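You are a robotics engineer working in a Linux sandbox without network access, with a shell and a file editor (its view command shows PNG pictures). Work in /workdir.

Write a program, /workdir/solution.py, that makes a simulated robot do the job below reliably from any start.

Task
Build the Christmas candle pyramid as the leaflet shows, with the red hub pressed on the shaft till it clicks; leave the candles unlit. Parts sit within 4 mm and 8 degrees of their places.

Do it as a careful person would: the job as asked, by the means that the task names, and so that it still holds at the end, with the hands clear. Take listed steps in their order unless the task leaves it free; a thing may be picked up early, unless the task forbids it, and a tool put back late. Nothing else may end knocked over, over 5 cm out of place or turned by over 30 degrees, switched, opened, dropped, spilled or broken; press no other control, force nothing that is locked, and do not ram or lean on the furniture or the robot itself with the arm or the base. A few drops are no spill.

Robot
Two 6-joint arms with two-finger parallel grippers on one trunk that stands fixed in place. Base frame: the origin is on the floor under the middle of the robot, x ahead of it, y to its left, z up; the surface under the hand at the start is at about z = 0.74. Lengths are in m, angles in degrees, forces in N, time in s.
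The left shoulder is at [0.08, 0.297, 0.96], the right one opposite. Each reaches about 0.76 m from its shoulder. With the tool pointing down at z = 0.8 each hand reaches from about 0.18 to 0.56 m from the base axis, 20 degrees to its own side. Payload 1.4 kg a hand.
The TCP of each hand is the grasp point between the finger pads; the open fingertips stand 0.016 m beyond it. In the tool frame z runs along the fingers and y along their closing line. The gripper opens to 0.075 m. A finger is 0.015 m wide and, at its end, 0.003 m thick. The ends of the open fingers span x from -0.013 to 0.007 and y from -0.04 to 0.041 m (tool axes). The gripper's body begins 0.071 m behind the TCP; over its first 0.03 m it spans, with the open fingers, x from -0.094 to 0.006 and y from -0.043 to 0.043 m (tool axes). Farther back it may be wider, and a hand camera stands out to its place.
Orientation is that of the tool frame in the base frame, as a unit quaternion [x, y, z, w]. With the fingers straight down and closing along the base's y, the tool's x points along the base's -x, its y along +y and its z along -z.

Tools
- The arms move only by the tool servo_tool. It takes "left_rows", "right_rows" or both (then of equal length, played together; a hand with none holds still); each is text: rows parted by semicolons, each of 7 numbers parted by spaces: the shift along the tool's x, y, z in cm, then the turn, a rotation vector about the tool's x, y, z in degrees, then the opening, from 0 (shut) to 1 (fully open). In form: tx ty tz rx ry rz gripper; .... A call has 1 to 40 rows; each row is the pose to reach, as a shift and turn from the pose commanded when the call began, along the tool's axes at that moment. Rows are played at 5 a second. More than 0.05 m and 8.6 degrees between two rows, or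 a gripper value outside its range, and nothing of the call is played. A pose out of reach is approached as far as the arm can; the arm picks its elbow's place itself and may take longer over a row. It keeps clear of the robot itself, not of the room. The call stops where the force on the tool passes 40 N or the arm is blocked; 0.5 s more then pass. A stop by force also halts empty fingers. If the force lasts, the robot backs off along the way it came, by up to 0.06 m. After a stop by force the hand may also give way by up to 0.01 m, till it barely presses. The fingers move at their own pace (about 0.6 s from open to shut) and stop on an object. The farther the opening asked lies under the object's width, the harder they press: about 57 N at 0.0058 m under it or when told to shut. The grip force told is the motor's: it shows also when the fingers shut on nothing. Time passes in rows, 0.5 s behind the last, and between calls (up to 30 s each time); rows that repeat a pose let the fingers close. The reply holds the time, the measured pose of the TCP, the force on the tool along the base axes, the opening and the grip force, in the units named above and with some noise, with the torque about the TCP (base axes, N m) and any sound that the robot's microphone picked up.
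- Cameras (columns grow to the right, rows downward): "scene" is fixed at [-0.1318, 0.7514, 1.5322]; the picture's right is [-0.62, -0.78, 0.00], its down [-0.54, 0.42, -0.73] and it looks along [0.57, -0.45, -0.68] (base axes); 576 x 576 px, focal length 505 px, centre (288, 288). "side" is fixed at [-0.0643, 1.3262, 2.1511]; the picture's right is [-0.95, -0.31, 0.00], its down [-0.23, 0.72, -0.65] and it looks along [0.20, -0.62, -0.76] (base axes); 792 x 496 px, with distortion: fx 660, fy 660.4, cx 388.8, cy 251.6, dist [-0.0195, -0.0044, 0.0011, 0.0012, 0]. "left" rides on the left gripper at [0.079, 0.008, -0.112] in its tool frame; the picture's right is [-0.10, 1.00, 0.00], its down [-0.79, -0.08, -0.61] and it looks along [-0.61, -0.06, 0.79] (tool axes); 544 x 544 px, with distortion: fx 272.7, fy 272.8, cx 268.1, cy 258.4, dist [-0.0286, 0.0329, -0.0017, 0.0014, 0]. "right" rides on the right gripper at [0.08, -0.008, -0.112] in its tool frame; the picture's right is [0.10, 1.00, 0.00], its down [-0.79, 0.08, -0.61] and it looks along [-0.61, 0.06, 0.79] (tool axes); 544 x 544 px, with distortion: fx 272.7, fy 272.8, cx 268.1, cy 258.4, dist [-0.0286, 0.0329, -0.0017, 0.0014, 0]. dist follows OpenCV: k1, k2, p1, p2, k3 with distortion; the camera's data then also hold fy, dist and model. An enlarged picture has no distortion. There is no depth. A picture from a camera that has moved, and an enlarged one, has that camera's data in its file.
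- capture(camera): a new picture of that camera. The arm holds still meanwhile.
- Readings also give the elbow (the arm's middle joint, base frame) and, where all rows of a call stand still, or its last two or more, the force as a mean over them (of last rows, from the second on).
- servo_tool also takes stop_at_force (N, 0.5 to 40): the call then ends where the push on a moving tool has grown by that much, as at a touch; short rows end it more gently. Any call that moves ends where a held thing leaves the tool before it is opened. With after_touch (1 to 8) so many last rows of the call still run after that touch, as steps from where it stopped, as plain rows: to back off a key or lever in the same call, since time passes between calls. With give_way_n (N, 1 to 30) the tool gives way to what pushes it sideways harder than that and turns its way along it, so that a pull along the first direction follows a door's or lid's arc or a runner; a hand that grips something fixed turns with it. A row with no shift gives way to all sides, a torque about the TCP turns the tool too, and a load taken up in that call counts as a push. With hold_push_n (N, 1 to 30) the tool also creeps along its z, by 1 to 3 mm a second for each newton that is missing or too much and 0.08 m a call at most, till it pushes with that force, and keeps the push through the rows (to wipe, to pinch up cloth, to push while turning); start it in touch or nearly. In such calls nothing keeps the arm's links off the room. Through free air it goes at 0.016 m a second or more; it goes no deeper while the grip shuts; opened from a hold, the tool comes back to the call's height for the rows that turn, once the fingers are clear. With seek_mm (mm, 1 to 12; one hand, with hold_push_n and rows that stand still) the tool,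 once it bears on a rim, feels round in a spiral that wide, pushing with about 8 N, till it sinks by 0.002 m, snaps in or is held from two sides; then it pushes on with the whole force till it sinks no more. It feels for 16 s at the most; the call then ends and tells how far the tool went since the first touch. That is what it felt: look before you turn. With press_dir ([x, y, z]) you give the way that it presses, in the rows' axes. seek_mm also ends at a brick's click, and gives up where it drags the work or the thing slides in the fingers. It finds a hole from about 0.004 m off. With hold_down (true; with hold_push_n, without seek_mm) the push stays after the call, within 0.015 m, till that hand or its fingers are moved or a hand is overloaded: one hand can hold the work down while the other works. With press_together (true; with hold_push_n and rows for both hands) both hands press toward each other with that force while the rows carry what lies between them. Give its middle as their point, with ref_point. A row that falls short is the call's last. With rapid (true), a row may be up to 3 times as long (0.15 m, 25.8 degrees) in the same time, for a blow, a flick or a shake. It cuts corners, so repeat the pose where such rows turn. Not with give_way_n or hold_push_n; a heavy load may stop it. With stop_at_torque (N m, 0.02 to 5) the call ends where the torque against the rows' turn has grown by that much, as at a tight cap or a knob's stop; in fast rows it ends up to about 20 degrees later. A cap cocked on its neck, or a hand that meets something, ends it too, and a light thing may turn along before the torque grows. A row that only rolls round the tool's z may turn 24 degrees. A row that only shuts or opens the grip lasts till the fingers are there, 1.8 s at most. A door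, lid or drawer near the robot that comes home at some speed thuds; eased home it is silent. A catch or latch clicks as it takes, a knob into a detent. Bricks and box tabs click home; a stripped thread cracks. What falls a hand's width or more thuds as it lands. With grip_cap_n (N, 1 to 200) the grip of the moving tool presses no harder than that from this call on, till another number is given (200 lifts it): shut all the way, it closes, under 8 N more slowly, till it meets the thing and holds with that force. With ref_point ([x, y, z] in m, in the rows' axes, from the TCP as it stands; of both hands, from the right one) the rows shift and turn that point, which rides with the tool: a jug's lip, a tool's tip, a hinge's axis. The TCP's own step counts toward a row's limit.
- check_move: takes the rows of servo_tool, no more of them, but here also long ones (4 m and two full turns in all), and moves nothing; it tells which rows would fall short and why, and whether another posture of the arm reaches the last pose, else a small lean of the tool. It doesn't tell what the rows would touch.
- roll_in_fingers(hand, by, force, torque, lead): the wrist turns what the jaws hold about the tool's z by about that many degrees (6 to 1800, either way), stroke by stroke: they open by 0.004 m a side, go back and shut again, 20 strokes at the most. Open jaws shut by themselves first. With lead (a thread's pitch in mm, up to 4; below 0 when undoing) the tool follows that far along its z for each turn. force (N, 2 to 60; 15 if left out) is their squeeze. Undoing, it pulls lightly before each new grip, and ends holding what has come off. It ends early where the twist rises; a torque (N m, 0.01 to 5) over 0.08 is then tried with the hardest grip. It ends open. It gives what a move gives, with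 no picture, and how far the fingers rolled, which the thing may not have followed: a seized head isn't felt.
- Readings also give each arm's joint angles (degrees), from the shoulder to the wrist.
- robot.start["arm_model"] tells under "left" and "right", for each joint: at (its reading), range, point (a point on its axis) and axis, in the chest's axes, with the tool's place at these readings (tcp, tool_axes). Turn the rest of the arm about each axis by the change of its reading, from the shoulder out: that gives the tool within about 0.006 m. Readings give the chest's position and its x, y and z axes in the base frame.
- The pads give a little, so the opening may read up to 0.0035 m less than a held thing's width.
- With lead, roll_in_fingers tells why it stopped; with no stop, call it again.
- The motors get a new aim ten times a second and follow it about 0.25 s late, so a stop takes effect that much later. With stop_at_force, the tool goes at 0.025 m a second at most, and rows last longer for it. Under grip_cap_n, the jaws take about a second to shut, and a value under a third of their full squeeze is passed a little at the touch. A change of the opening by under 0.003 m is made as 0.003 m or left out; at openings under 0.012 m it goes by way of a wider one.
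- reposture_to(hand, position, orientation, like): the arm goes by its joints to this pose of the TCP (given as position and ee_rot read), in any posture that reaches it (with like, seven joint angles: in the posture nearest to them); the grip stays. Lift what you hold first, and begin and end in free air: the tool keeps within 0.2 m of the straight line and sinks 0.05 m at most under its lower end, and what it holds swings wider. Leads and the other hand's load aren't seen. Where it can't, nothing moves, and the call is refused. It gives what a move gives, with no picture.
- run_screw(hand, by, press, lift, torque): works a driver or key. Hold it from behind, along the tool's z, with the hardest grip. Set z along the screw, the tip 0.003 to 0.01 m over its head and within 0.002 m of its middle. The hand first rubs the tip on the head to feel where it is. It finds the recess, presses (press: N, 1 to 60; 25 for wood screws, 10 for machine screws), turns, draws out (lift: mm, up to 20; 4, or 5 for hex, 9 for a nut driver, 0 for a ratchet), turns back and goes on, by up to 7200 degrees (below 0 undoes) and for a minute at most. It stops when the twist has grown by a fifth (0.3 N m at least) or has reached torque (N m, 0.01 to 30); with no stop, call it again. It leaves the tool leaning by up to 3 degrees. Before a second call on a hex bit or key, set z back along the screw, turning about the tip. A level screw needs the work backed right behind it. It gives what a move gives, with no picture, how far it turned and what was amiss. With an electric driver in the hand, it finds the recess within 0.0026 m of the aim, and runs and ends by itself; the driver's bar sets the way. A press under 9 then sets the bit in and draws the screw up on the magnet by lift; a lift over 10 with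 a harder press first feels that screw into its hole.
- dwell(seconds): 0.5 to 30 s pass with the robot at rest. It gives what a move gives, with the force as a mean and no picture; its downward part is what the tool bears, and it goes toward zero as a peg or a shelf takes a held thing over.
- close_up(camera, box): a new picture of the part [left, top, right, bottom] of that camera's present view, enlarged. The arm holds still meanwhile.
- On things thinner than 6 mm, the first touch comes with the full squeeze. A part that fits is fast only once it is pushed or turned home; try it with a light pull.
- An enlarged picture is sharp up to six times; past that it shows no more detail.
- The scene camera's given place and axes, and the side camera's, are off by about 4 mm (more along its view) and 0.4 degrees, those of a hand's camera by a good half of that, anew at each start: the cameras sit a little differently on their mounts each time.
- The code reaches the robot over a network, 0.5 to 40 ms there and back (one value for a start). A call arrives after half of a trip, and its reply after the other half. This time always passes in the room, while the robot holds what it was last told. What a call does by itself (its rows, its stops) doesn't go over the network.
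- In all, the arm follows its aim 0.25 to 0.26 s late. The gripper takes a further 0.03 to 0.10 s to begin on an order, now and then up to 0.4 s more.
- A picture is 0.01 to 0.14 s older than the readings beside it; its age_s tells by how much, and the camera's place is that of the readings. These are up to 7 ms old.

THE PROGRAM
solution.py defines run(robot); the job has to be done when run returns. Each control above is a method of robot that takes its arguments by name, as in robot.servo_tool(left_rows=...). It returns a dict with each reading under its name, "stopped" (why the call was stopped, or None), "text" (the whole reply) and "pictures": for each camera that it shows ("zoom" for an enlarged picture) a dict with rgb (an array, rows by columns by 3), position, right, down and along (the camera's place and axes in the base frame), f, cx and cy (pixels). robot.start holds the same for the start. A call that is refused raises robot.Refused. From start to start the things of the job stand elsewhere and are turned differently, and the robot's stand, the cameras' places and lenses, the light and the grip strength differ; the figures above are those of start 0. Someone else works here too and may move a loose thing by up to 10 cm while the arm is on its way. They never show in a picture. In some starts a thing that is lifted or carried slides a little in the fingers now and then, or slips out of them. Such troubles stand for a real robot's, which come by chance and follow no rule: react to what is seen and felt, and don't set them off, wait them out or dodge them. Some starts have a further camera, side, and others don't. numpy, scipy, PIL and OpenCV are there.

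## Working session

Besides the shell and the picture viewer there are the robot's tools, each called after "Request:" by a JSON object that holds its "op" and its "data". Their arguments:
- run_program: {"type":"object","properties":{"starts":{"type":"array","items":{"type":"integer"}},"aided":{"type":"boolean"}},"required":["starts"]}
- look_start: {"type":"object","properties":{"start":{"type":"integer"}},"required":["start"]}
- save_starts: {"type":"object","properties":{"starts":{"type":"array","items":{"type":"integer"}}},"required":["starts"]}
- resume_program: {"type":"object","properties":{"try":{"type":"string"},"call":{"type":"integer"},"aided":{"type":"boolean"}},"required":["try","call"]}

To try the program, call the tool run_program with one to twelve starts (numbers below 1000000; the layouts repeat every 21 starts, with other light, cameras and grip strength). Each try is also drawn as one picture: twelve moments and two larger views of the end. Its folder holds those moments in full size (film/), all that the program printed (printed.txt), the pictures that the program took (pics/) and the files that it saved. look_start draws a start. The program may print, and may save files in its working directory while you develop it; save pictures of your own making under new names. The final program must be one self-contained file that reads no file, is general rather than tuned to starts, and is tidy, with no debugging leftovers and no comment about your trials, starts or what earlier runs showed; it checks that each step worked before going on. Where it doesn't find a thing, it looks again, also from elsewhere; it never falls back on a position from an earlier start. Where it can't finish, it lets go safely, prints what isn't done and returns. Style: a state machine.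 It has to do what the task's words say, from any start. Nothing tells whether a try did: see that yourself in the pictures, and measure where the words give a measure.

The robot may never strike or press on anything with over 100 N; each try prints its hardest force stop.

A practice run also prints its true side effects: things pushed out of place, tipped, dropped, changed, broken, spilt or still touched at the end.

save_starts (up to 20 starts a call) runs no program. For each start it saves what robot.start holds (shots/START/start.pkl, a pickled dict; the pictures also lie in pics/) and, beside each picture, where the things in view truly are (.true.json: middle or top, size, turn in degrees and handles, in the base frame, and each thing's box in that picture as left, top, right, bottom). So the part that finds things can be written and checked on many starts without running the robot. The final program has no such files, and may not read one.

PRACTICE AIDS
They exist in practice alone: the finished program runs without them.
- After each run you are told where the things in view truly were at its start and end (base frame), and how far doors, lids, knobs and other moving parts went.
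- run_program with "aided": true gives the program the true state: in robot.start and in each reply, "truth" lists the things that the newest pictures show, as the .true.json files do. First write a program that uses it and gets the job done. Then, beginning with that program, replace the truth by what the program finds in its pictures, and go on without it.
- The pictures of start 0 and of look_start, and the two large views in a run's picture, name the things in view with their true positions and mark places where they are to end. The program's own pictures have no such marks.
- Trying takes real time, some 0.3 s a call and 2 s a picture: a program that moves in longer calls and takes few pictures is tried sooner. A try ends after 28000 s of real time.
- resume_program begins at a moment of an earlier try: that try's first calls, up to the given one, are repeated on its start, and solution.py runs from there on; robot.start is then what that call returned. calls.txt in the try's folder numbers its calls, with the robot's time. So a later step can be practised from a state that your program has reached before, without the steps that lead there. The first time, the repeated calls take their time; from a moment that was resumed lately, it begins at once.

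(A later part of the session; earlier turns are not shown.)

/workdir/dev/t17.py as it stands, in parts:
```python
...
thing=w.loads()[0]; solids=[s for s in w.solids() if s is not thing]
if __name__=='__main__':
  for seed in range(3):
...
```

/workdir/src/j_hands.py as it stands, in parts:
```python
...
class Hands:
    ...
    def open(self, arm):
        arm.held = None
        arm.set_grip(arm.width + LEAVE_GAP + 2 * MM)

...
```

Request:
{"op": "run_program", "data": {"starts": [231,235,236,238,239,242,245,247,250,255,262,269]}}

```text
start 231: the program ran to its end; ended at 1240 s after 1149 calls; force stops 0; side effects: none; picture: runs/047_start231/film.png
truly, at the start (base frame, m): eight-sided pyramid base middle [0.52, 0.21, 0.758], turned -90.0 degrees; white turntable middle [0.565, -0.109, 0.84], turned -90.0 degrees; wooden snowman middle [0.294, 0.41, 0.769], turned 92.0 degrees; wooden fir tree middle [0.34, 0.473, 0.782], turned 13.0 degrees; wooden fir tree middle [0.314, 0.17, 0.782], turned 150.0 degrees; turned pillar middle [0.432, 0.072, 0.819], turned -90.0 degrees; turned pillar middle [0.432, 0.026, 0.819], turned -90.0 degrees; turned pillar middle [0.432, -0.02, 0.819], turned -90.0 degrees; turned pillar middle [0.432, -0.066, 0.819], turned -90.0 degrees; top cross middle [0.565, 0.018, 0.761], turned -90.0 degrees; fan paddle middle [0.433, 0.53, 0.771], turned -90.0 degrees; fan paddle middle [0.354, 0.597, 0.749], turned -87.0 degrees; fan paddle middle [0.454, 0.395, 0.756], turned -12.0 degrees; fan paddle middle [0.569, 0.53, 0.771], turned -90.0 degrees; fan paddle middle [0.569, 0.455, 0.771], turned -90.0 degrees; fan paddle middle [0.569, 0.38, 0.771], turned -90.0 degrees
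truly, at the end (base frame, m): eight-sided pyramid base middle [0.516, 0.208, 0.758], turned -90.0 degrees; white turntable middle [0.516, 0.208, 0.845], turned -90.0 degrees; wooden snowman middle [0.481, 0.208, 0.8], turned -90.0 degrees; wooden fir tree middle [0.534, 0.178, 0.804], turned -174.0 degrees; wooden fir tree middle [0.534, 0.238, 0.805], turned -167.0 degrees; turned pillar middle [0.568, 0.156, 0.824], turned -56.0 degrees; turned pillar middle [0.464, 0.156, 0.824], turned -111.0 degrees; turned pillar middle [0.465, 0.26, 0.824], turned -50.0 degrees; turned pillar middle [0.569, 0.26, 0.824], turned -36.0 degrees; top cross middle [0.517, 0.208, 0.894], turned -90.0 degrees; fan paddle middle [0.517, 0.279, 0.94], turned 0.0 degrees; fan paddle middle [0.454, 0.244, 0.94], turned 60.0 degrees; fan paddle middle [0.454, 0.172, 0.94], turned 120.0 degrees; fan paddle middle [0.516, 0.136, 0.94], turned 180.0 degrees; fan paddle middle [0.579, 0.243, 0.94], turned -60.0 degrees; fan paddle middle [0.578, 0.172, 0.94], turned -120.0 degrees
The pyramid is built.

start 235: the program ran to its end; ended at 1461 s after 1249 calls; force stops 0; side effects: none; picture: runs/047_start235/film.png
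truly, at the start (base frame, m): eight-sided pyramid base middle [0.579, 0.066, 0.758], turned -90.0 degrees; white turntable middle [0.625, -0.253, 0.84], turned -90.0 degrees; wooden snowman middle [0.335, 0.15, 0.769], turned 55.0 degrees; wooden fir tree middle [0.38, 0.205, 0.782], turned -103.0 degrees; wooden fir tree middle [0.373, -0.109, 0.782], turned 100.0 degrees; turned pillar middle [0.492, -0.073, 0.819], turned -90.0 degrees; turned pillar middle [0.492, -0.119, 0.819], turned -90.0 degrees; turned pillar middle [0.492, -0.165, 0.819], turned -90.0 degrees; turned pillar middle [0.492, -0.211, 0.819], turned -90.0 degrees; top cross middle [0.625, -0.126, 0.761], turned -90.0 degrees; fan paddle middle [0.411, 0.41, 0.754], turned -3.0 degrees; fan paddle middle [0.49, 0.31, 0.771], turned -90.0 degrees; fan paddle middle [0.491, 0.235, 0.771], turned -90.0 degrees; fan paddle middle [0.631, 0.407, 0.762], turned 73.0 degrees; fan paddle middle [0.626, 0.311, 0.771], turned -90.0 degrees; fan paddle middle [0.627, 0.236, 0.771], turned -90.0 degrees
truly, at the end (base frame, m): eight-sided pyramid base middle [0.575, 0.058, 0.758], turned -94.0 degrees; white turntable middle [0.575, 0.058, 0.845], turned -94.0 degrees; wooden snowman middle [0.54, 0.061, 0.801], turned -94.0 degrees; wooden fir tree middle [0.594, 0.088, 0.805], turned -92.0 degrees; wooden fir tree middle [0.59, 0.027, 0.804], turned 81.0 degrees; turned pillar middle [0.63, 0.107, 0.824], turned -79.0 degrees; turned pillar middle [0.623, 0.003, 0.824], turned -90.0 degrees; turned pillar middle [0.519, 0.01, 0.824], turned -69.0 degrees; turned pillar middle [0.526, 0.113, 0.824], turned -92.0 degrees; top cross middle [0.575, 0.059, 0.894], turned -93.0 degrees; fan paddle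 middle [0.51, 0.027, 0.94], turned 116.0 degrees; fan paddle middle [0.569, -0.013, 0.94], turned 176.0 degrees; fan paddle middle [0.581, 0.13, 0.94], turned -4.0 degrees; fan paddle middle [0.516, 0.099, 0.94], turned 56.0 degrees; fan paddle middle [0.64, 0.089, 0.94], turned -64.0 degrees; fan paddle middle [0.634, 0.018, 0.94], turned -124.0 degrees
The pyramid is built.

start 236: the program ran to its end; ended at 1171 s after 1095 calls; force stops 0; side effects: none; picture: runs/047_start236/film.png
truly, at the start (base frame, m): eight-sided pyramid base middle [0.526, 0.054, 0.758], turned -91.0 degrees; white turntable middle [0.568, -0.265, 0.84], turned -91.0 degrees; wooden snowman middle [0.344, 0.27, 0.778], turned 106.0 degrees; wooden fir tree middle [0.29, 0.253, 0.773], turned -1.0 degrees; wooden fir tree middle [0.305, 0.034, 0.773], turned 158.0 degrees; turned pillar middle [0.436, -0.083, 0.819], turned -91.0 degrees; turned pillar middle [0.436, -0.129, 0.819], turned -91.0 degrees; turned pillar middle [0.436, -0.175, 0.819], turned -91.0 degrees; turned pillar middle [0.435, -0.221, 0.819], turned -91.0 degrees; top cross middle [0.569, -0.138, 0.761], turned -91.0 degrees; fan paddle middle [0.441, 0.375, 0.771], turned -91.0 degrees; fan paddle middle [0.44, 0.3, 0.771], turned -91.0 degrees; fan paddle middle [0.317, 0.157, 0.753], turned 148.0 degrees; fan paddle middle [0.577, 0.374, 0.771], turned -91.0 degrees; fan paddle middle [0.576, 0.299, 0.771], turned -91.0 degrees; fan paddle middle [0.576, 0.224, 0.771], turned -91.0 degrees
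truly, at the end (base frame, m): eight-sided pyramid base middle [0.532, 0.044, 0.758], turned -95.0 degrees; white turntable middle [0.532, 0.044, 0.845], turned -99.0 degrees; wooden snowman middle [0.497, 0.05, 0.8], turned -95.0 degrees; wooden fir tree middle [0.554, 0.071, 0.804], turned -57.0 degrees; wooden fir tree middle [0.545, 0.011, 0.804], turned 118.0 degrees; turned pillar middle [0.588, 0.092, 0.824], turned -78.0 degrees; turned pillar middle [0.484, 0.1, 0.824], turned -85.0 degrees; turned pillar middle [0.476, -0.003, 0.824], turned -72.0 degrees; turned pillar middle [0.579, -0.012, 0.824], turned -93.0 degrees; top cross middle [0.532, 0.044, 0.894], turned -95.0 degrees; fan paddle middle [0.6, 0.069, 0.94], turned -70.0 degrees; fan paddle middle [0.545, 0.115, 0.94], turned -10.0 degrees; fan paddle middle [0.465, 0.02, 0.94], turned 110.0 degrees; fan paddle middle [0.477, 0.091, 0.94], turned 50.0 degrees; fan paddle middle [0.519, -0.026, 0.94], turned 170.0 degrees; fan paddle middle [0.587, -0.002, 0.94], turned -130.0 degrees
The pyramid is built.

start 238: the program ran to its end; ended at 1151 s after 1041 calls; force stops 0; side effects: none; picture: runs/047_start238/film.png
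truly, at the start (base frame, m): eight-sided pyramid base middle [0.563, 0.163, 0.758], turned 90.0 degrees; white turntable middle [0.555, -0.164, 0.84], turned -92.0 degrees; wooden snowman middle [0.409, 0.263, 0.778], turned -7.0 degrees; wooden fir tree middle [0.349, 0.394, 0.782], turned -85.0 degrees; wooden fir tree middle [0.404, 0.088, 0.782], turned 140.0 degrees; turned pillar middle [0.428, 0.021, 0.819], turned -92.0 degrees; turned pillar middle [0.427, -0.024, 0.819], turned -92.0 degrees; turned pillar middle [0.425, -0.07, 0.819], turned -92.0 degrees; turned pillar middle [0.424, -0.116, 0.819], turned -92.0 degrees; top cross middle [0.559, -0.037, 0.761], turned -92.0 degrees; fan paddle middle [0.403, 0.494, 0.772], turned -134.0 degrees; fan paddle middle [0.441, 0.404, 0.771], turned -92.0 degrees; fan paddle middle [0.356, 0.327, 0.764], turned -107.0 degrees; fan paddle middle [0.579, 0.475, 0.771], turned -92.0 degrees; fan paddle middle [0.577, 0.4, 0.771], turned -92.0 degrees; fan paddle middle [0.574, 0.325, 0.771], turned -92.0 degrees
truly, at the end (base frame, m): eight-sided pyramid base middle [0.52, 0.159, 0.758], turned 86.0 degrees; white turntable middle [0.521, 0.159, 0.845], turned -91.0 degrees; wooden snowman middle [0.486, 0.16, 0.801], turned -91.0 degrees; wooden fir tree middle [0.539, 0.189, 0.804], turned 65.0 degrees; wooden fir tree middle [0.538, 0.129, 0.804], turned 10.0 degrees; turned pillar middle [0.568, 0.103, 0.824], turned -109.0 degrees; turned pillar middle [0.577, 0.207, 0.824], turned -78.0 degrees; turned pillar middle [0.465, 0.111, 0.824], turned -89.0 degrees; turned pillar middle [0.473, 0.215, 0.824], turned -47.0 degrees; top cross middle [0.521, 0.159, 0.894], turned -94.0 degrees; fan paddle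 middle [0.461, 0.198, 0.94], turned 57.0 degrees; fan paddle middle [0.581, 0.12, 0.94], turned -123.0 degrees; fan paddle middle [0.525, 0.231, 0.94], turned -3.0 degrees; fan paddle middle [0.585, 0.192, 0.94], turned -63.0 degrees; fan paddle middle [0.517, 0.087, 0.94], turned 177.0 degrees; fan paddle middle [0.457, 0.126, 0.94], turned 117.0 degrees
The pyramid is built.

start 239: the program ran to its end; ended at 2001 s after 1866 calls; force stops 0; side effects: none; picture: runs/047_start239/film.png
truly, at the start (base frame, m): eight-sided pyramid base middle [0.556, 0.038, 0.758], turned -90.0 degrees; white turntable middle [0.622, -0.301, 0.84], turned -90.0 degrees; wooden snowman middle [0.368, 0.128, 0.778], turned -153.0 degrees; wooden fir tree middle [0.352, 0.215, 0.773], turned 20.0 degrees; wooden fir tree middle [0.374, 0.04, 0.782], turned -69.0 degrees; turned pillar middle [0.489, -0.12, 0.819], turned -90.0 degrees; turned pillar middle [0.489, -0.166, 0.819], turned -90.0 degrees; turned pillar middle [0.489, -0.212, 0.819], turned -90.0 degrees; turned pillar middle [0.489, -0.258, 0.819], turned -90.0 degrees; top cross middle [0.622, -0.174, 0.761], turned -90.0 degrees; fan paddle middle [0.489, 0.338, 0.771], turned -90.0 degrees; fan paddle middle [0.353, 0.307, 0.752], turned -66.0 degrees; fan paddle middle [0.489, 0.188, 0.771], turned -90.0 degrees; fan paddle middle [0.662, 0.386, 0.754], turned 88.0 degrees; fan paddle middle [0.625, 0.263, 0.771], turned -90.0 degrees; fan paddle middle [0.625, 0.188, 0.771], turned -90.0 degrees
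truly, at the end (base frame, m): eight-sided pyramid base middle [0.557, 0.034, 0.758], turned -94.0 degrees; white turntable middle [0.558, 0.034, 0.845], turned -60.0 degrees; wooden snowman middle [0.527, 0.016, 0.801], turned -59.0 degrees; wooden fir tree middle [0.587, 0.016, 0.804], turned -180.0 degrees; wooden fir tree middle [0.557, 0.069, 0.805], turned -70.0 degrees; turned pillar middle [0.613, 0.082, 0.824], turned -60.0 degrees; turned pillar middle [0.501, -0.014, 0.824], turned -86.0 degrees; turned pillar middle [0.509, 0.09, 0.824], turned -59.0 degrees; turned pillar middle [0.605, -0.022, 0.824], turned -81.0 degrees; top cross middle [0.557, 0.033, 0.894], turned -94.0 degrees; fan paddle middle [0.593, -0.03, 0.939], turned -152.0 degrees; fan paddle middle [0.521, -0.028, 0.94], turned 148.0 degrees; fan paddle middle [0.631, 0.032, 0.939], turned -92.0 degrees; fan paddle middle [0.602, 0.325, 0.761], turned -47.0 degrees; fan paddle middle [0.525, 0.097, 0.94], turned 28.0 degrees; fan paddle middle [0.596, 0.095, 0.939], turned -32.0 degrees
Not done: paddle (1). Last trouble: the fingers do not get round the paddle.

start 242: the program ran to its end; ended at 1775 s after 1486 calls; force stops 0; side effects: none; picture: runs/047_start242/film.png
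truly, at the start (base frame, m): eight-sided pyramid base middle [0.518, 0.162, 0.758], turned -92.0 degrees; white turntable middle [0.553, -0.159, 0.84], turned -92.0 degrees; wooden snowman middle [0.358, 0.223, 0.781], turned -92.0 degrees; wooden fir tree middle [0.422, 0.276, 0.761], turned -106.0 degrees; wooden fir tree middle [0.357, 0.167, 0.785], turned -92.0 degrees; turned pillar middle [0.426, 0.027, 0.819], turned -92.0 degrees; turned pillar middle [0.424, -0.019, 0.819], turned -92.0 degrees; turned pillar middle [0.423, -0.065, 0.819], turned -92.0 degrees; turned pillar middle [0.421, -0.111, 0.819], turned -92.0 degrees; top cross middle [0.557, -0.032, 0.761], turned -92.0 degrees; fan paddle middle [0.442, 0.484, 0.771], turned -92.0 degrees; fan paddle middle [0.328, 0.402, 0.753], turned -159.0 degrees; fan paddle middle [0.449, 0.391, 0.768], turned -45.0 degrees; fan paddle middle [0.578, 0.48, 0.771], turned -92.0 degrees; fan paddle middle [0.6, 0.41, 0.764], turned -98.0 degrees; fan paddle middle [0.573, 0.33, 0.771], turned -92.0 degrees
truly, at the end (base frame, m): eight-sided pyramid base middle [0.522, 0.152, 0.758], turned -94.0 degrees; white turntable middle [0.524, 0.151, 0.845], turned -89.0 degrees; wooden snowman middle [0.488, 0.151, 0.801], turned -80.0 degrees; wooden fir tree middle [0.541, 0.121, 0.804], turned -128.0 degrees; wooden fir tree middle [0.54, 0.182, 0.804], turned -54.0 degrees; turned pillar middle [0.667, 0.058, 0.754], turned 102.0 degrees; turned pillar middle [0.472, 0.097, 0.825], turned -140.0 degrees; turned pillar middle [0.585, 0.191, 0.825], turned 70.0 degrees; turned pillar middle [0.475, 0.207, 0.825], turned -49.0 degrees; top cross middle [0.525, 0.151, 0.889], turned -94.0 degrees; fan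 paddle middle [0.589, 0.185, 0.939], turned -62.0 degrees; fan paddle middle [0.465, 0.189, 0.941], turned 58.0 degrees; fan paddle middle [0.528, 0.223, 0.94], turned -2.0 degrees; fan paddle middle [0.587, 0.114, 0.939], turned -122.0 degrees; fan paddle middle [0.523, 0.08, 0.94], turned 178.0 degrees; fan paddle middle [0.462, 0.117, 0.941], turned 118.0 degrees
Not done: pillar (1). Last trouble: no grip brings the pillar to its place.

start 245: the program ran to its end; ended at 1305 s after 1133 calls; force stops 0; side effects: none; picture: runs/047_start245/film.png
truly, at the start (base frame, m): eight-sided pyramid base middle [0.57, 0.16, 0.758], turned -90.0 degrees; white turntable middle [0.615, -0.159, 0.84], turned -90.0 degrees; wooden snowman middle [0.408, 0.216, 0.781], turned -90.0 degrees; wooden fir tree middle [0.348, 0.248, 0.773], turned 102.0 degrees; wooden fir tree middle [0.348, 0.05, 0.773], turned 84.0 degrees; turned pillar middle [0.482, 0.022, 0.819], turned -90.0 degrees; turned pillar middle [0.482, -0.024, 0.819], turned -90.0 degrees; turned pillar middle [0.482, -0.07, 0.819], turned -90.0 degrees; turned pillar middle [0.482, -0.116, 0.819], turned -90.0 degrees; top cross middle [0.615, -0.032, 0.761], turned -90.0 degrees; fan paddle middle [0.393, 0.559, 0.756], turned 26.0 degrees; fan paddle middle [0.458, 0.342, 0.761], turned -176.0 degrees; fan paddle middle [0.389, 0.432, 0.756], turned 179.0 degrees; fan paddle middle [0.618, 0.48, 0.771], turned -90.0 degrees; fan paddle middle [0.618, 0.405, 0.771], turned -90.0 degrees; fan paddle middle [0.618, 0.33, 0.771], turned -90.0 degrees
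truly, at the end (base frame, m): eight-sided pyramid base middle [0.564, 0.161, 0.758], turned -88.0 degrees; white turntable middle [0.564, 0.161, 0.845], turned -86.0 degrees; wooden snowman middle [0.53, 0.159, 0.8], turned -84.0 degrees; wooden fir tree middle [0.584, 0.132, 0.805], turned -9.0 degrees; wooden fir tree middle [0.58, 0.193, 0.804], turned -84.0 degrees; turned pillar middle [0.615, 0.214, 0.824], turned -78.0 degrees; turned pillar middle [0.618, 0.11, 0.824], turned -14.0 degrees; turned pillar middle [0.514, 0.107, 0.824], turned -58.0 degrees; turned pillar middle [0.51, 0.211, 0.824], turned -77.0 degrees; top cross middle [0.565, 0.161, 0.894], turned -88.0 degrees; fan paddle middle [0.5, 0.194, 0.94], turned 63.0 degrees; fan paddle middle [0.56, 0.233, 0.94], turned 3.0 degrees; fan paddle middle [0.624, 0.201, 0.94], turned -57.0 degrees; fan paddle middle [0.567, 0.09, 0.94], turned -177.0 degrees; fan paddle middle [0.504, 0.122, 0.94], turned 123.0 degrees; fan paddle middle [0.628, 0.128, 0.94], turned -117.0 degrees
The pyramid is built.

start 247: the program ran to its end; ended at 1358 s after 1128 calls; force stops 0; side effects: none; picture: runs/047_start247/film.png
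truly, at the start (base frame, m): eight-sided pyramid base middle [0.57, 0.01, 0.758], turned -90.0 degrees; white turntable middle [0.615, -0.309, 0.84], turned -90.0 degrees; wooden snowman middle [0.651, 0.195, 0.778], turned -158.0 degrees; wooden fir tree middle [0.446, 0.129, 0.764], turned 114.0 degrees; wooden fir tree middle [0.408, 0.01, 0.785], turned -90.0 degrees; turned pillar middle [0.482, -0.128, 0.819], turned -90.0 degrees; turned pillar middle [0.482, -0.174, 0.819], turned -90.0 degrees; turned pillar middle [0.482, -0.22, 0.819], turned -90.0 degrees; turned pillar middle [0.482, -0.266, 0.819], turned -90.0 degrees; top cross middle [0.615, -0.182, 0.761], turned -90.0 degrees; fan paddle middle [0.468, 0.344, 0.771], turned 56.0 degrees; fan paddle middle [0.483, 0.255, 0.771], turned -90.0 degrees; fan paddle middle [0.548, 0.169, 0.767], turned -93.0 degrees; fan paddle middle [0.619, 0.33, 0.771], turned -90.0 degrees; fan paddle middle [0.619, 0.255, 0.771], turned -90.0 degrees; fan paddle middle [0.348, 0.228, 0.751], turned -156.0 degrees
truly, at the end (base frame, m): eight-sided pyramid base middle [0.571, 0.004, 0.758], turned -94.0 degrees; white turntable middle [0.572, 0.005, 0.845], turned -90.0 degrees; wooden snowman middle [0.537, 0.004, 0.801], turned -90.0 degrees; wooden fir tree middle [0.589, -0.026, 0.804], turned 59.0 degrees; wooden fir tree middle [0.589, 0.035, 0.804], turned -123.0 degrees; turned pillar middle [0.627, 0.052, 0.824], turned -84.0 degrees; turned pillar middle [0.619, -0.052, 0.824], turned -88.0 degrees; turned pillar middle [0.523, 0.06, 0.824], turned -87.0 degrees; turned pillar middle [0.515, -0.044, 0.824], turned -108.0 degrees; top cross middle [0.571, 0.004, 0.894], turned -94.0 degrees;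 fan paddle middle [0.51, 0.042, 0.94], turned 59.0 degrees; fan paddle middle [0.57, -0.067, 0.94], turned 179.0 degrees; fan paddle middle [0.634, 0.039, 0.94], turned -61.0 degrees; fan paddle middle [0.573, 0.076, 0.94], turned -1.0 degrees; fan paddle middle [0.633, -0.033, 0.94], turned -121.0 degrees; fan paddle middle [0.509, -0.03, 0.94], turned 119.0 degrees
The pyramid is built.

start 250: the program ran to its end; ended at 1454 s after 1277 calls; force stops 0; side effects: none; picture: runs/047_start250/film.png
truly, at the start (base frame, m): eight-sided pyramid base middle [0.601, 0.089, 0.758], turned -3.0 degrees; white turntable middle [0.609, -0.259, 0.84], turned -91.0 degrees; wooden snowman middle [0.465, 0.171, 0.778], turned -7.0 degrees; wooden fir tree middle [0.377, 0.302, 0.782], turned 102.0 degrees; wooden fir tree middle [0.439, 0.053, 0.782], turned 125.0 degrees; turned pillar middle [0.48, -0.076, 0.819], turned -91.0 degrees; turned pillar middle [0.479, -0.122, 0.819], turned -91.0 degrees; turned pillar middle [0.478, -0.168, 0.819], turned -91.0 degrees; turned pillar middle [0.477, -0.214, 0.819], turned -91.0 degrees; top cross middle [0.612, -0.132, 0.761], turned -91.0 degrees; fan paddle middle [0.441, 0.396, 0.772], turned -125.0 degrees; fan paddle middle [0.486, 0.307, 0.771], turned -91.0 degrees; fan paddle middle [0.485, 0.232, 0.771], turned -91.0 degrees; fan paddle middle [0.657, 0.4, 0.755], turned -91.0 degrees; fan paddle middle [0.623, 0.267, 0.771], turned -150.0 degrees; fan paddle middle [0.353, 0.135, 0.751], turned -174.0 degrees
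truly, at the end (base frame, m): eight-sided pyramid base middle [0.569, 0.086, 0.758], turned 1.0 degrees; white turntable middle [0.57, 0.086, 0.845], turned -85.0 degrees; wooden snowman middle [0.535, 0.083, 0.801], turned -84.0 degrees; wooden fir tree middle [0.585, 0.117, 0.805], turned 82.0 degrees; wooden fir tree middle [0.59, 0.057, 0.804], turned 19.0 degrees; turned pillar middle [0.621, 0.139, 0.824], turned -53.0 degrees; turned pillar middle [0.516, 0.137, 0.824], turned -70.0 degrees; turned pillar middle [0.518, 0.033, 0.824], turned -82.0 degrees; turned pillar middle [0.623, 0.035, 0.824], turned -80.0 degrees; top cross middle [0.57, 0.086, 0.894], turned 1.0 degrees; fan paddle middle [0.629, 0.127, 0.939], turned -55.0 degrees; fan paddle middle [0.511, 0.044, 0.94], turned 125.0 degrees; fan paddle middle [0.505, 0.115, 0.94], turned 65.0 degrees; fan paddle middle [0.577, 0.014, 0.939], turned -175.0 degrees; fan paddle middle [0.635, 0.055, 0.939], turned -115.0 degrees; fan paddle middle [0.563, 0.157, 0.94], turned 5.0 degrees
The pyramid is built.

start 255: the program ran to its end; ended at 1277 s after 1180 calls; force stops 0; side effects: none; picture: runs/047_start255/film.png
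truly, at the start (base frame, m): eight-sided pyramid base middle [0.566, 0.217, 0.758], turned -90.0 degrees; white turntable middle [0.612, -0.101, 0.84], turned -90.0 degrees; wooden snowman middle [0.508, 0.438, 0.778], turned 148.0 degrees; wooden fir tree middle [0.37, 0.534, 0.782], turned -152.0 degrees; wooden fir tree middle [0.377, -0.04, 0.782], turned -35.0 degrees; turned pillar middle [0.479, 0.079, 0.819], turned -90.0 degrees; turned pillar middle [0.479, 0.033, 0.819], turned -90.0 degrees; turned pillar middle [0.479, -0.013, 0.819], turned -90.0 degrees; turned pillar middle [0.479, -0.059, 0.819], turned -90.0 degrees; top cross middle [0.612, 0.026, 0.761], turned -90.0 degrees; fan paddle middle [0.478, 0.537, 0.771], turned -90.0 degrees; fan paddle middle [0.351, 0.397, 0.751], turned -171.0 degrees; fan paddle middle [0.479, 0.387, 0.771], turned -90.0 degrees; fan paddle middle [0.614, 0.538, 0.771], turned -90.0 degrees; fan paddle middle [0.614, 0.463, 0.771], turned -90.0 degrees; fan paddle middle [0.615, 0.388, 0.771], turned -90.0 degrees
truly, at the end (base frame, m): eight-sided pyramid base middle [0.565, 0.213, 0.758], turned -90.0 degrees; white turntable middle [0.564, 0.213, 0.845], turned -88.0 degrees; wooden snowman middle [0.529, 0.211, 0.8], turned -90.0 degrees; wooden fir tree middle [0.581, 0.244, 0.805], turned -2.0 degrees; wooden fir tree middle [0.583, 0.183, 0.804], turned -22.0 degrees; turned pillar middle [0.513, 0.16, 0.824], turned -92.0 degrees; turned pillar middle [0.617, 0.161, 0.824], turned -58.0 degrees; turned pillar middle [0.512, 0.265, 0.824], turned -69.0 degrees; turned pillar middle [0.616, 0.265, 0.824], turned -86.0 degrees; top cross middle [0.565, 0.213, 0.894], turned -90.0 degrees; fan paddle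 middle [0.503, 0.174, 0.94], turned 122.0 degrees; fan paddle middle [0.562, 0.284, 0.94], turned 2.0 degrees; fan paddle middle [0.628, 0.179, 0.94], turned -118.0 degrees; fan paddle middle [0.566, 0.141, 0.94], turned -178.0 degrees; fan paddle middle [0.625, 0.25, 0.94], turned -58.0 degrees; fan paddle middle [0.501, 0.246, 0.94], turned 62.0 degrees
The pyramid is built.

start 262: the program ran to its end; ended at 1575 s after 1342 calls; force stops 0; side effects: none; picture: runs/047_start262/film.png
truly, at the start (base frame, m): eight-sided pyramid base middle [0.52, 0.06, 0.758], turned -90.0 degrees; white turntable middle [0.565, -0.259, 0.84], turned -90.0 degrees; wooden snowman middle [0.313, 0.107, 0.778], turned 145.0 degrees; wooden fir tree middle [0.427, 0.183, 0.761], turned -142.0 degrees; wooden fir tree middle [0.3, 0.057, 0.773], turned -11.0 degrees; turned pillar middle [0.432, -0.078, 0.819], turned -90.0 degrees; turned pillar middle [0.432, -0.124, 0.819], turned -90.0 degrees; turned pillar middle [0.432, -0.17, 0.819], turned -90.0 degrees; turned pillar middle [0.432, -0.216, 0.819], turned -90.0 degrees; top cross middle [0.565, -0.132, 0.761], turned -90.0 degrees; fan paddle middle [0.433, 0.38, 0.771], turned -90.0 degrees; fan paddle middle [0.433, 0.305, 0.771], turned -90.0 degrees; fan paddle middle [0.288, 0.325, 0.752], turned -58.0 degrees; fan paddle middle [0.605, 0.386, 0.756], turned 47.0 degrees; fan paddle middle [0.616, 0.233, 0.756], turned 175.0 degrees; fan paddle middle [0.497, 0.204, 0.762], turned -89.0 degrees
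truly, at the end (base frame, m): eight-sided pyramid base middle [0.526, 0.051, 0.758], turned -94.0 degrees; white turntable middle [0.526, 0.051, 0.845], turned -92.0 degrees; wooden snowman middle [0.491, 0.052, 0.801], turned -93.0 degrees; wooden fir tree middle [0.543, 0.02, 0.804], turned 23.0 degrees; wooden fir tree middle [0.545, 0.08, 0.805], turned 143.0 degrees; turned pillar middle [0.479, 0.107, 0.824], turned -88.0 degrees; turned pillar middle [0.582, 0.099, 0.824], turned -75.0 degrees; turned pillar middle [0.574, -0.005, 0.824], turned -97.0 degrees; turned pillar middle [0.471, 0.003, 0.824], turned -80.0 degrees; top cross middle [0.526, 0.051, 0.894], turned -94.0 degrees; fan paddle middle [0.589, 0.086, 0.94], turned -61.0 degrees; fan paddle middle [0.525, -0.021, 0.94], turned 179.0 degrees; fan paddle middle [0.527, 0.122, 0.94], turned -1.0 degrees; fan paddle middle [0.465, 0.087, 0.94], turned 59.0 degrees; fan paddle middle [0.464, 0.015, 0.939], turned 119.0 degrees; fan paddle middle [0.588, 0.014, 0.94], turned -121.0 degrees
The pyramid is built.

start 269: the program ran to its end; ended at 1508 s after 1142 calls; force stops 0; side effects: none; picture: runs/047_start269/film.png
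truly, at the start (base frame, m): eight-sided pyramid base middle [0.47, 0.06, 0.758], turned -90.0 degrees; white turntable middle [0.515, -0.259, 0.84], turned -90.0 degrees; wooden snowman middle [0.238, 0.16, 0.769], turned 105.0 degrees; wooden fir tree middle [0.279, 0.412, 0.782], turned 91.0 degrees; wooden fir tree middle [0.248, 0.069, 0.773], turned 178.0 degrees; turned pillar middle [0.382, -0.078, 0.819], turned -90.0 degrees; turned pillar middle [0.382, -0.124, 0.819], turned -90.0 degrees; turned pillar middle [0.382, -0.17, 0.819], turned -90.0 degrees; turned pillar middle [0.382, -0.216, 0.819], turned -90.0 degrees; top cross middle [0.515, -0.132, 0.761], turned -90.0 degrees; fan paddle middle [0.383, 0.38, 0.771], turned -90.0 degrees; fan paddle middle [0.383, 0.305, 0.771], turned -90.0 degrees; fan paddle middle [0.383, 0.23, 0.771], turned -90.0 degrees; fan paddle middle [0.535, 0.392, 0.767], turned -56.0 degrees; fan paddle middle [0.519, 0.305, 0.771], turned -90.0 degrees; fan paddle middle [0.542, 0.201, 0.756], turned -87.0 degrees
truly, at the end (base frame, m): eight-sided pyramid base middle [0.473, 0.053, 0.758], turned -93.0 degrees; white turntable middle [0.473, 0.053, 0.845], turned -97.0 degrees; wooden snowman middle [0.438, 0.057, 0.801], turned -102.0 degrees; wooden fir tree middle [0.487, 0.02, 0.804], turned 38.0 degrees; wooden fir tree middle [0.494, 0.081, 0.804], turned -77.0 degrees; turned pillar middle [0.424, 0.107, 0.824], turned -73.0 degrees; turned pillar middle [0.528, 0.102, 0.824], turned -54.0 degrees; turned pillar middle [0.523, -0.001, 0.824], turned -88.0 degrees; turned pillar middle [0.419, 0.003, 0.824], turned -124.0 degrees; top cross middle [0.474, 0.053, 0.894], turned -93.0 degrees; fan paddle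 middle [0.464, -0.018, 0.94], turned 172.0 degrees; fan paddle middle [0.417, 0.097, 0.94], turned 52.0 degrees; fan paddle middle [0.483, 0.124, 0.94], turned -8.0 degrees; fan paddle middle [0.54, 0.08, 0.939], turned -68.0 degrees; fan paddle middle [0.53, 0.009, 0.939], turned -128.0 degrees; fan paddle middle [0.407, 0.026, 0.94], turned 112.0 degrees
The pyramid is built.
```

View /workdir/runs/047_start242/film.png

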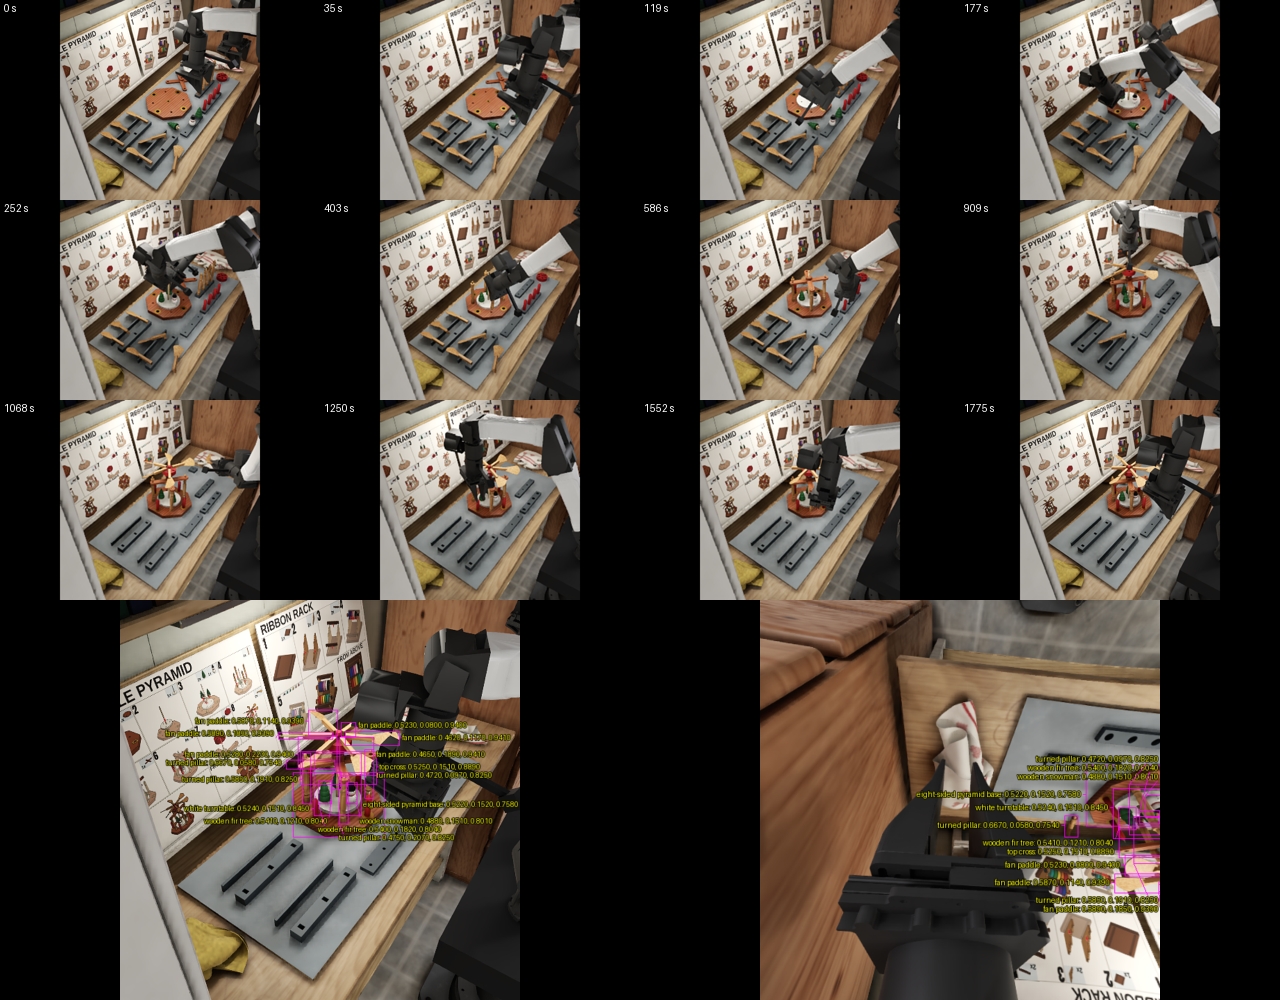

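```bash
cd /workdir; cat dev/pm.py dev/tidy.py dev/calls.py dev/probe.py; head -c 900 runs/047_start242/calls.txt; ls runs/047_start242/pics | head -8; ls runs/047_start242/pics | wc -l
```

```text
# pm.py RUN SIZE COLS a b [step] [kind] : montage of a run's own pictures -> tmp/a.png
import sys,glob,cv2,numpy as np,os
run,size,cols,a,b=sys.argv[1],*map(int,sys.argv[2:6]); step=int(sys.argv[6]) if len(sys.argv)>6 else 1; kind=sys.argv[7] if len(sys.argv)>7 else ''
d=sorted(glob.glob(f'/workdir/runs/{run}'))[0]
fs=sorted(((int(os.path.basename(f).split('_')[0]),f) for f in glob.glob(d+f'/pics/*{kind}.png')))
fs=[x for x in fs if a<=x[0]<=b][::step]; ims=[]
for n,f in fs:
    im=cv2.resize(cv2.imread(f),(size,size),interpolation=cv2.INTER_AREA); cv2.putText(im,os.path.basename(f)[:-4],(4,16),0,.5,(0,255,255),1); ims.append(im)
ims+=[ims[0]*0]*(-len(ims)%cols)
cv2.imwrite('/workdir/tmp/a.png',np.vstack([np.hstack(ims[k:k+cols]) for k in range(0,len(ims),cols)])); print(len(fs))
# views of a tidy run (no log), placed with the arms of a dev run of the same start
from off import *
import json
def tidy_pics(run,a,b):
    fs=sorted((int(os.path.basename(f).split('_')[0]),f) for f in glob.glob(f'/workdir/runs/{run}/pics/*.png'))
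    out=[]
    for n,f in fs:
        if a<=n<=b:
            d=json.load(open(f[:-3]+'json')); d['rgb']=cv2.imread(f)[:,:,::-1].copy(); d['n']=n; d['name']=f.split('_')[-1][:-4]; out.append(d)
    return out
def tidy_survey(w,run,a,b):
    ps=tidy_pics(run,a,b); views=[]
    for p,z in zip(ps,ps[1:]):
        if p['name'] in ('left','right') and z['name']=='zoom':
            arm=w.arms[p['name']=='right']; arm.moved_to(arm_angles(arm.root,camera_pose(p)@inv(arm.mount))[0])
            other=w.other(arm); other.hand.local=shifted(other.hand.T,EZ*5)
            v=[View(x,arm.camera,arm.gain) for x in (p,z)]; f=w.match([arm],v,{},(14,7,3.5,1.5))
            if f.support()[0]>.42: w.accept(f); views+=[x.keep(w.hands()) for x in v]
            else: print('unsure',p['n'])
    return views
# calls.py RUN a b : the calls' rows and replies
from base import *
import glob
d=sorted(glob.glob(f'/workdir/runs/{sys.argv[1]}'))[0]; a,b=int(sys.argv[2]),int(sys.argv[3])
np.set_printoptions(precision=1,suppress=True,linewidth=170)
for e in load(d):
    if e['name']!='note' and a<=e['n']<=b:
        r=e['r']; s=next((k[:-5] for k in e['kw'] if k.endswith('_rows')),None)
        if s: print(e['n'],s,len(e['kw'][s+'_rows'].split(';')),'rows t',r['time_s'],'pos',np.array(r[s+'_position'])*1000,'F',np.array(r[s+'_contact_force']),'w',r[s+'_gripper_width'],r['stopped'] or '',{k:v for k,v in e['kw'].items() if not k.endswith('_rows')} or '')
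        else: print(e['n'],e['name'],'pic',e['pic'])
        if len(sys.argv)>4 and s: print(r['text'])
def run(robot):
    print(robot.start['text']); print(robot.start['stopped'])
1 3.8 s servo_tool
2 5.4 s servo_tool
3 6.5 s servo_tool
4 6.5 s capture
5 8.9 s dwell
6 9.7 s reposture_to
7 11.2 s servo_tool
8 11.2 s capture
9 11.2 s close_up
10 13.1 s servo_tool
11 13.1 s capture
12 13.1 s close_up
13 15.3 s servo_tool
14 15.3 s capture
15 15.4 s close_up
16 17.4 s servo_tool
17 17.4 s capture
18 17.4 s close_up
19 19.1 s servo_tool
20 19.1 s capture
21 19.1 s close_up
22 22.4 s servo_tool
23 22.4 s capture
24 22.4 s close_up
25 27.8 s servo_tool
26 27.9 s capture
27 27.9 s close_up
28 31.1 s servo_tool
29 34.9 s servo_tool
30 34.9 s capture
31 37.4 s dwell
32 38.1 s reposture_to
33 41.3 s servo_tool
34 41.3 s capture
35 41.3 s close_up
36 43.0 s servo_tool
37 43.0 s capture
38 43.0 s close_up
39 45.4 s servo_tool
40 45.4 s capture
41 45.4 s close_up
42 48.5 s servo_tool
43 48.5 s capture
44 48.5 s close_up
45 52.1 s servo_tool
46 52.1 s capture
47 52.1 s close_up
000_left.json
000_left.png
000_right.json
000_right.png
000_scene.json
000_scene.png
000_side.json
000_side.png
1726
```

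```bash
cd /workdir; cat > dev/pt.py <<'EOF'
# pt.py RUN t0 t1 : picture numbers by time and call
import sys
n=0; seen=-99
for l in open(f'/workdir/runs/{sys.argv[1]}/calls.txt'):
    p=l.split()
    if len(p)>3 and p[3] in('capture','close_up'):
        n+=1
        if float(sys.argv[2])<=float(p[1])<=float(sys.argv[3]) and float(p[1])-seen>float(sys.argv[4]): seen=float(p[1]); print(f'pic{n}:call{p[0]}:{p[1]}s',end='  ')
print('total',n)
EOF
python3 dev/pt.py 047_start242 1000 1800 25; ls runs/047_start242/pics | sort -n | tail -2; grep -n dwell runs/047_start242/calls.txt | tr '\n' ';'; cat runs/047_start242/pics/700_*.json
```

```text
pic541:call915:1012.5s  pic557:call944:1039.8s  pic567:call965:1070.6s  pic575:call984:1099.0s  pic594:call1014:1124.8s  pic606:call1037:1150.2s  pic620:call1061:1176.2s  pic630:call1078:1206.7s  pic640:call1097:1242.2s  pic654:call1121:1269.8s  pic666:call1143:1297.7s  pic680:call1167:1323.9s  pic690:call1186:1349.4s  pic704:call1210:1376.2s  pic712:call1226:1403.9s  pic726:call1250:1439.6s  pic740:call1275:1480.4s  pic756:call1302:1506.2s  pic764:call1318:1536.0s  pic778:call1342:1565.3s  pic788:call1361:1597.7s  pic800:call1379:1624.3s  pic812:call1404:1666.4s  pic826:call1428:1692.3s  pic836:call1447:1726.3s  pic852:call1474:1752.3s  total 859
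1544_zoom.json
1544_zoom.png
5:5 8.9 s dwell;31:31 37.4 s dwell;1022:1022 1135.2 s dwell;1046:1046 1159.1 s dwell;1093:1093 1234.4 s dwell;1094:1094 1235.4 s dwell;1118:1118 1261.7 s dwell;1135:1135 1285.8 s dwell;1137:1137 1289.5 s dwell;1161:1161 1316.6 s dwell;1178:1178 1338.3 s dwell;1180:1180 1342.5 s dwell;1204:1204 1369.8 s dwell;1221:1221 1397.0 s dwell;1223:1223 1400.4 s dwell;1247:1247 1431.7 s dwell;1271:1271 1473.0 s dwell;1272:1272 1474.0 s dwell;1296:1296 1499.9 s dwell;1313:1313 1527.7 s dwell;1315:1315 1531.5 s dwell;1339:1339 1562.4 s dwell;1356:1356 1589.4 s dwell;1358:1358 1593.4 s dwell;1382:1382 1628.6 s dwell;1399:1399 1657.8 s dwell;1401:1401 1662.1 s dwell;1425:1425 1689.3 s dwell;1442:1442 1718.7 s dwell;1444:1444 1722.8 s dwell;1468:1468 1747.0 s dwell;1485:1485 1772.0 s dwell;{"position": [0.4139, 0.2163, 1.0259], "right": [0.5149, 0.8554, 0.054], "down": [0.3023, -0.2402, 0.9225], "along": [0.8021, -0.4587, -0.3823], "f": 839.1, "cx": 275.9, "cy": 427.4, "age_s": 0.019}
```

```bash
cd /workdir; cat > dev/pc.py <<'EOF'
# pc.py RUN SIZE COLS call0 call1 [step] [kind] : montage of a run's own pictures by call -> tmp/a.png
import sys,glob,cv2,numpy as np,os
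def index(run):
    d=f'/workdir/runs/{run}'
    fs=sorted((int(os.path.basename(f).split('_')[0]),f) for f in glob.glob(d+'/pics/*.png')); fs=[x for x in fs if x[0]]
    cs=[l.split() for l in open(d+'/calls.txt')]; cs=[(int(p[0]),float(p[1])) for p in cs if len(p)>3 and p[3] in('capture','close_up')]
    assert len(fs)==len(cs),(len(fs),len(cs))
    return [(c,t,n,f) for (c,t),(n,f) in zip(cs,fs)]
if __name__=='__main__':
    run,size,cols,a,b=sys.argv[1],*map(int,sys.argv[2:6]); step=int(sys.argv[6]) if len(sys.argv)>6 else 1; kind=sys.argv[7] if len(sys.argv)>7 else ''
    fs=[x for x in index(run) if a<=x[0]<=b and (kind in x[3] if kind!='whole' else 'zoom' not in x[3])][::step]; ims=[]
    for c,t,n,f in fs:
        im=cv2.resize(cv2.imread(f),(size,size),interpolation=cv2.INTER_AREA); cv2.putText(im,f'c{c} {t:.0f}s '+os.path.basename(f)[:-4],(4,16),0,.5,(0,255,255),1); ims.append(im)
    ims+=[ims[0]*0]*(-len(ims)%cols)
    cv2.imwrite('/workdir/tmp/a.png',np.vstack([np.hstack(ims[k:k+cols]) for k in range(0,len(ims),cols)])); print(len(fs))
EOF
python3 dev/pc.py 047_start242 300 6 940 1118 2 zoom
```

```text
26
```

View /workdir/tmp/a.png

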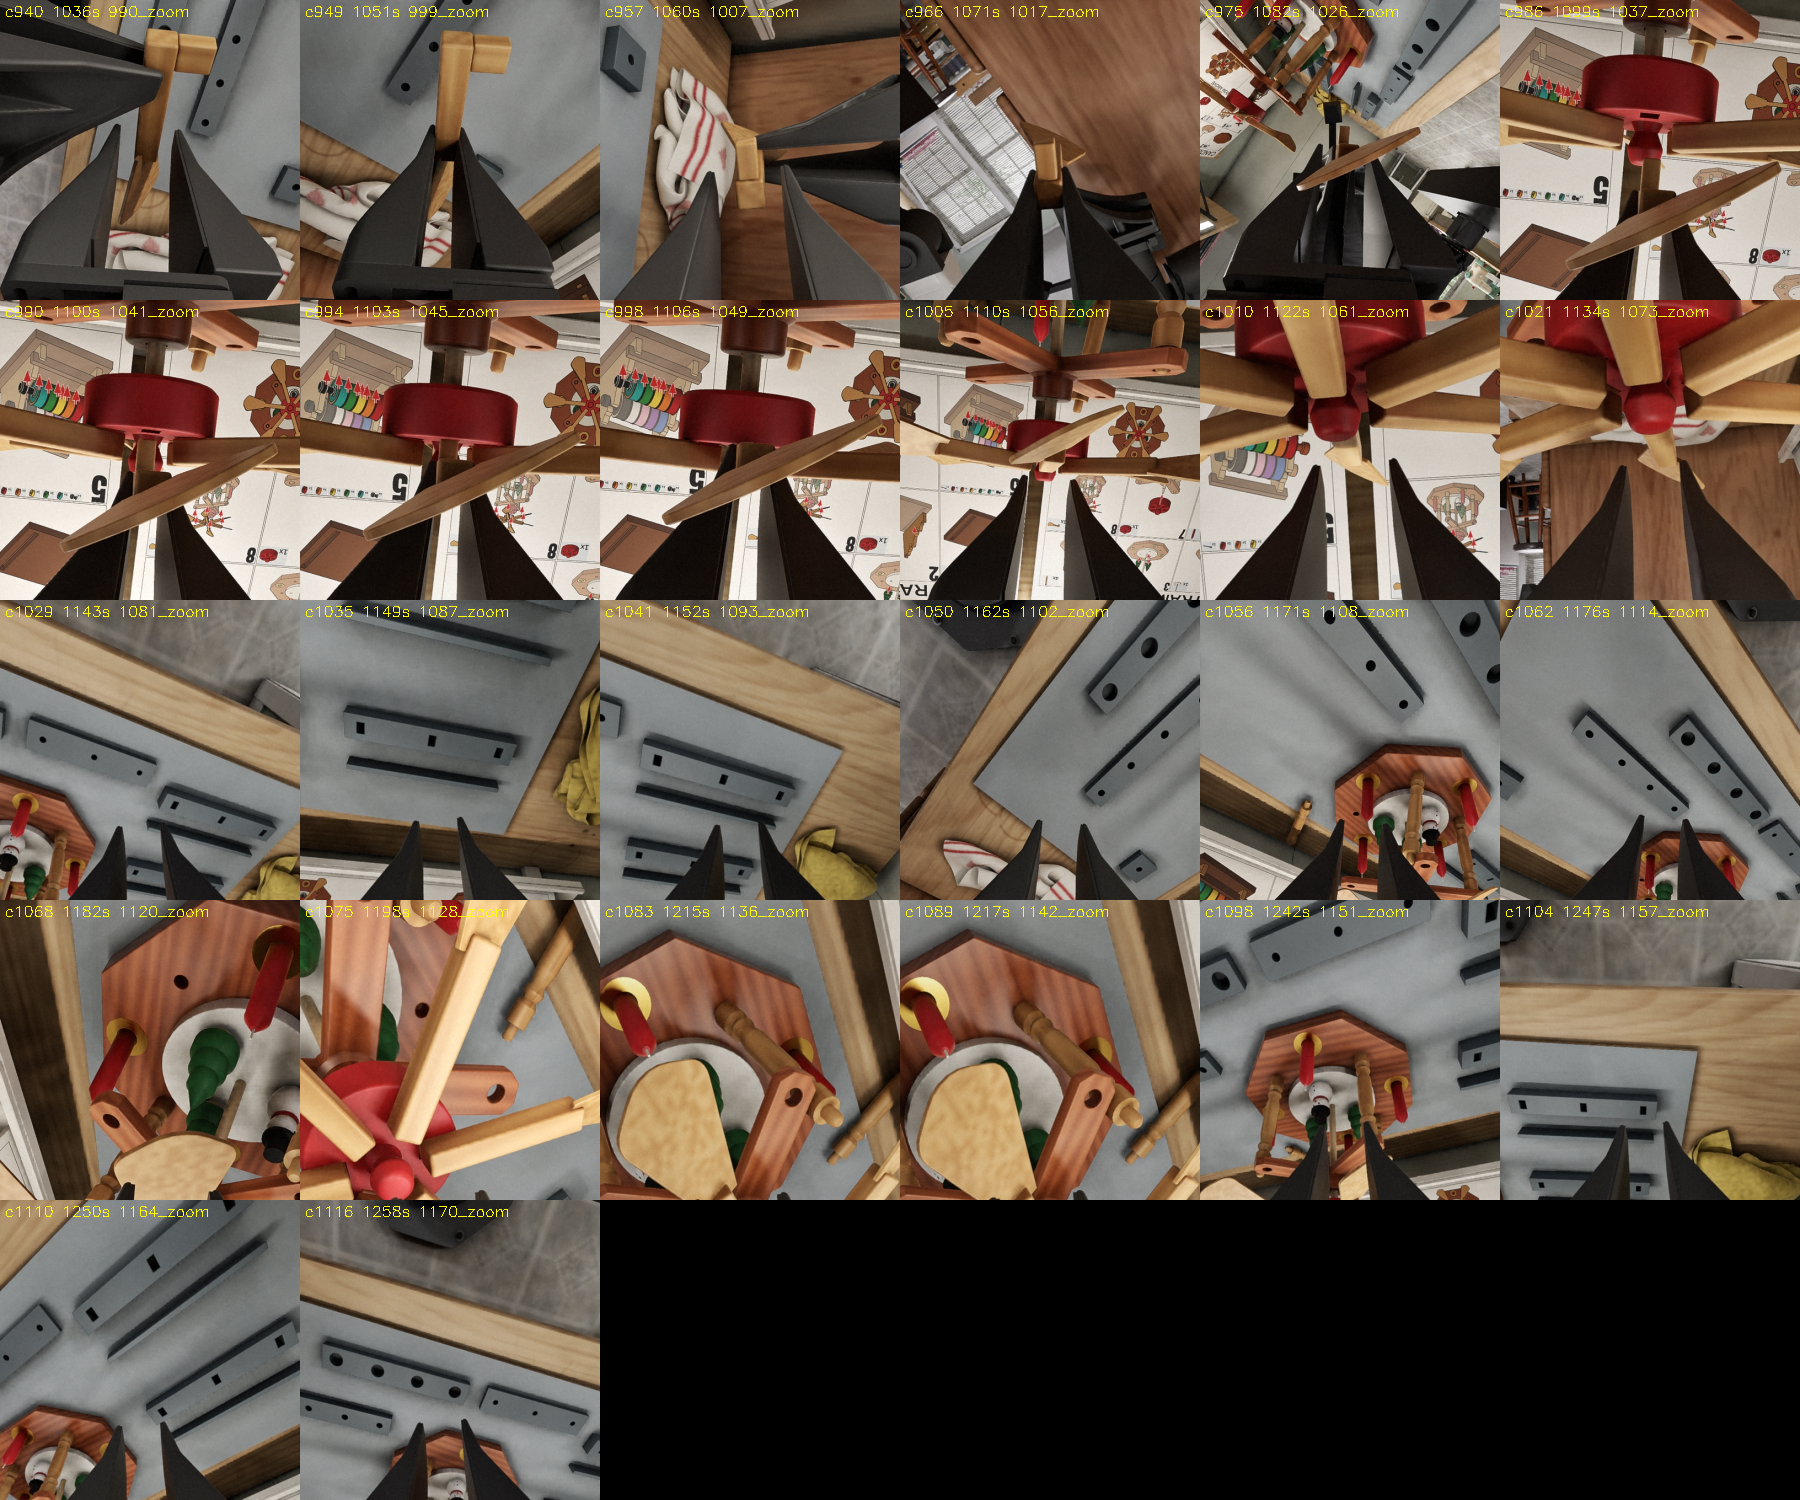

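```bash
cd /workdir; python3 dev/pt.py 047_start242 330 640 20; python3 dev/pc.py 047_start242 300 6 330 480 1 zoom
```

```text
pic170:call287:331.9s  pic183:call307:356.0s  pic201:call336:377.2s  pic214:call360:408.0s  pic234:call389:432.6s  pic250:call416:453.8s  pic269:call444:474.5s  pic275:call455:495.2s  pic279:call467:524.8s  pic295:call493:546.9s  pic308:call518:572.5s  pic316:call533:605.7s  pic333:call558:629.2s  total 859
51
```

```bash
cd /workdir; python3 dev/pc.py 047_start242 300 6 386 490 1 zoom
```

```text
35
```

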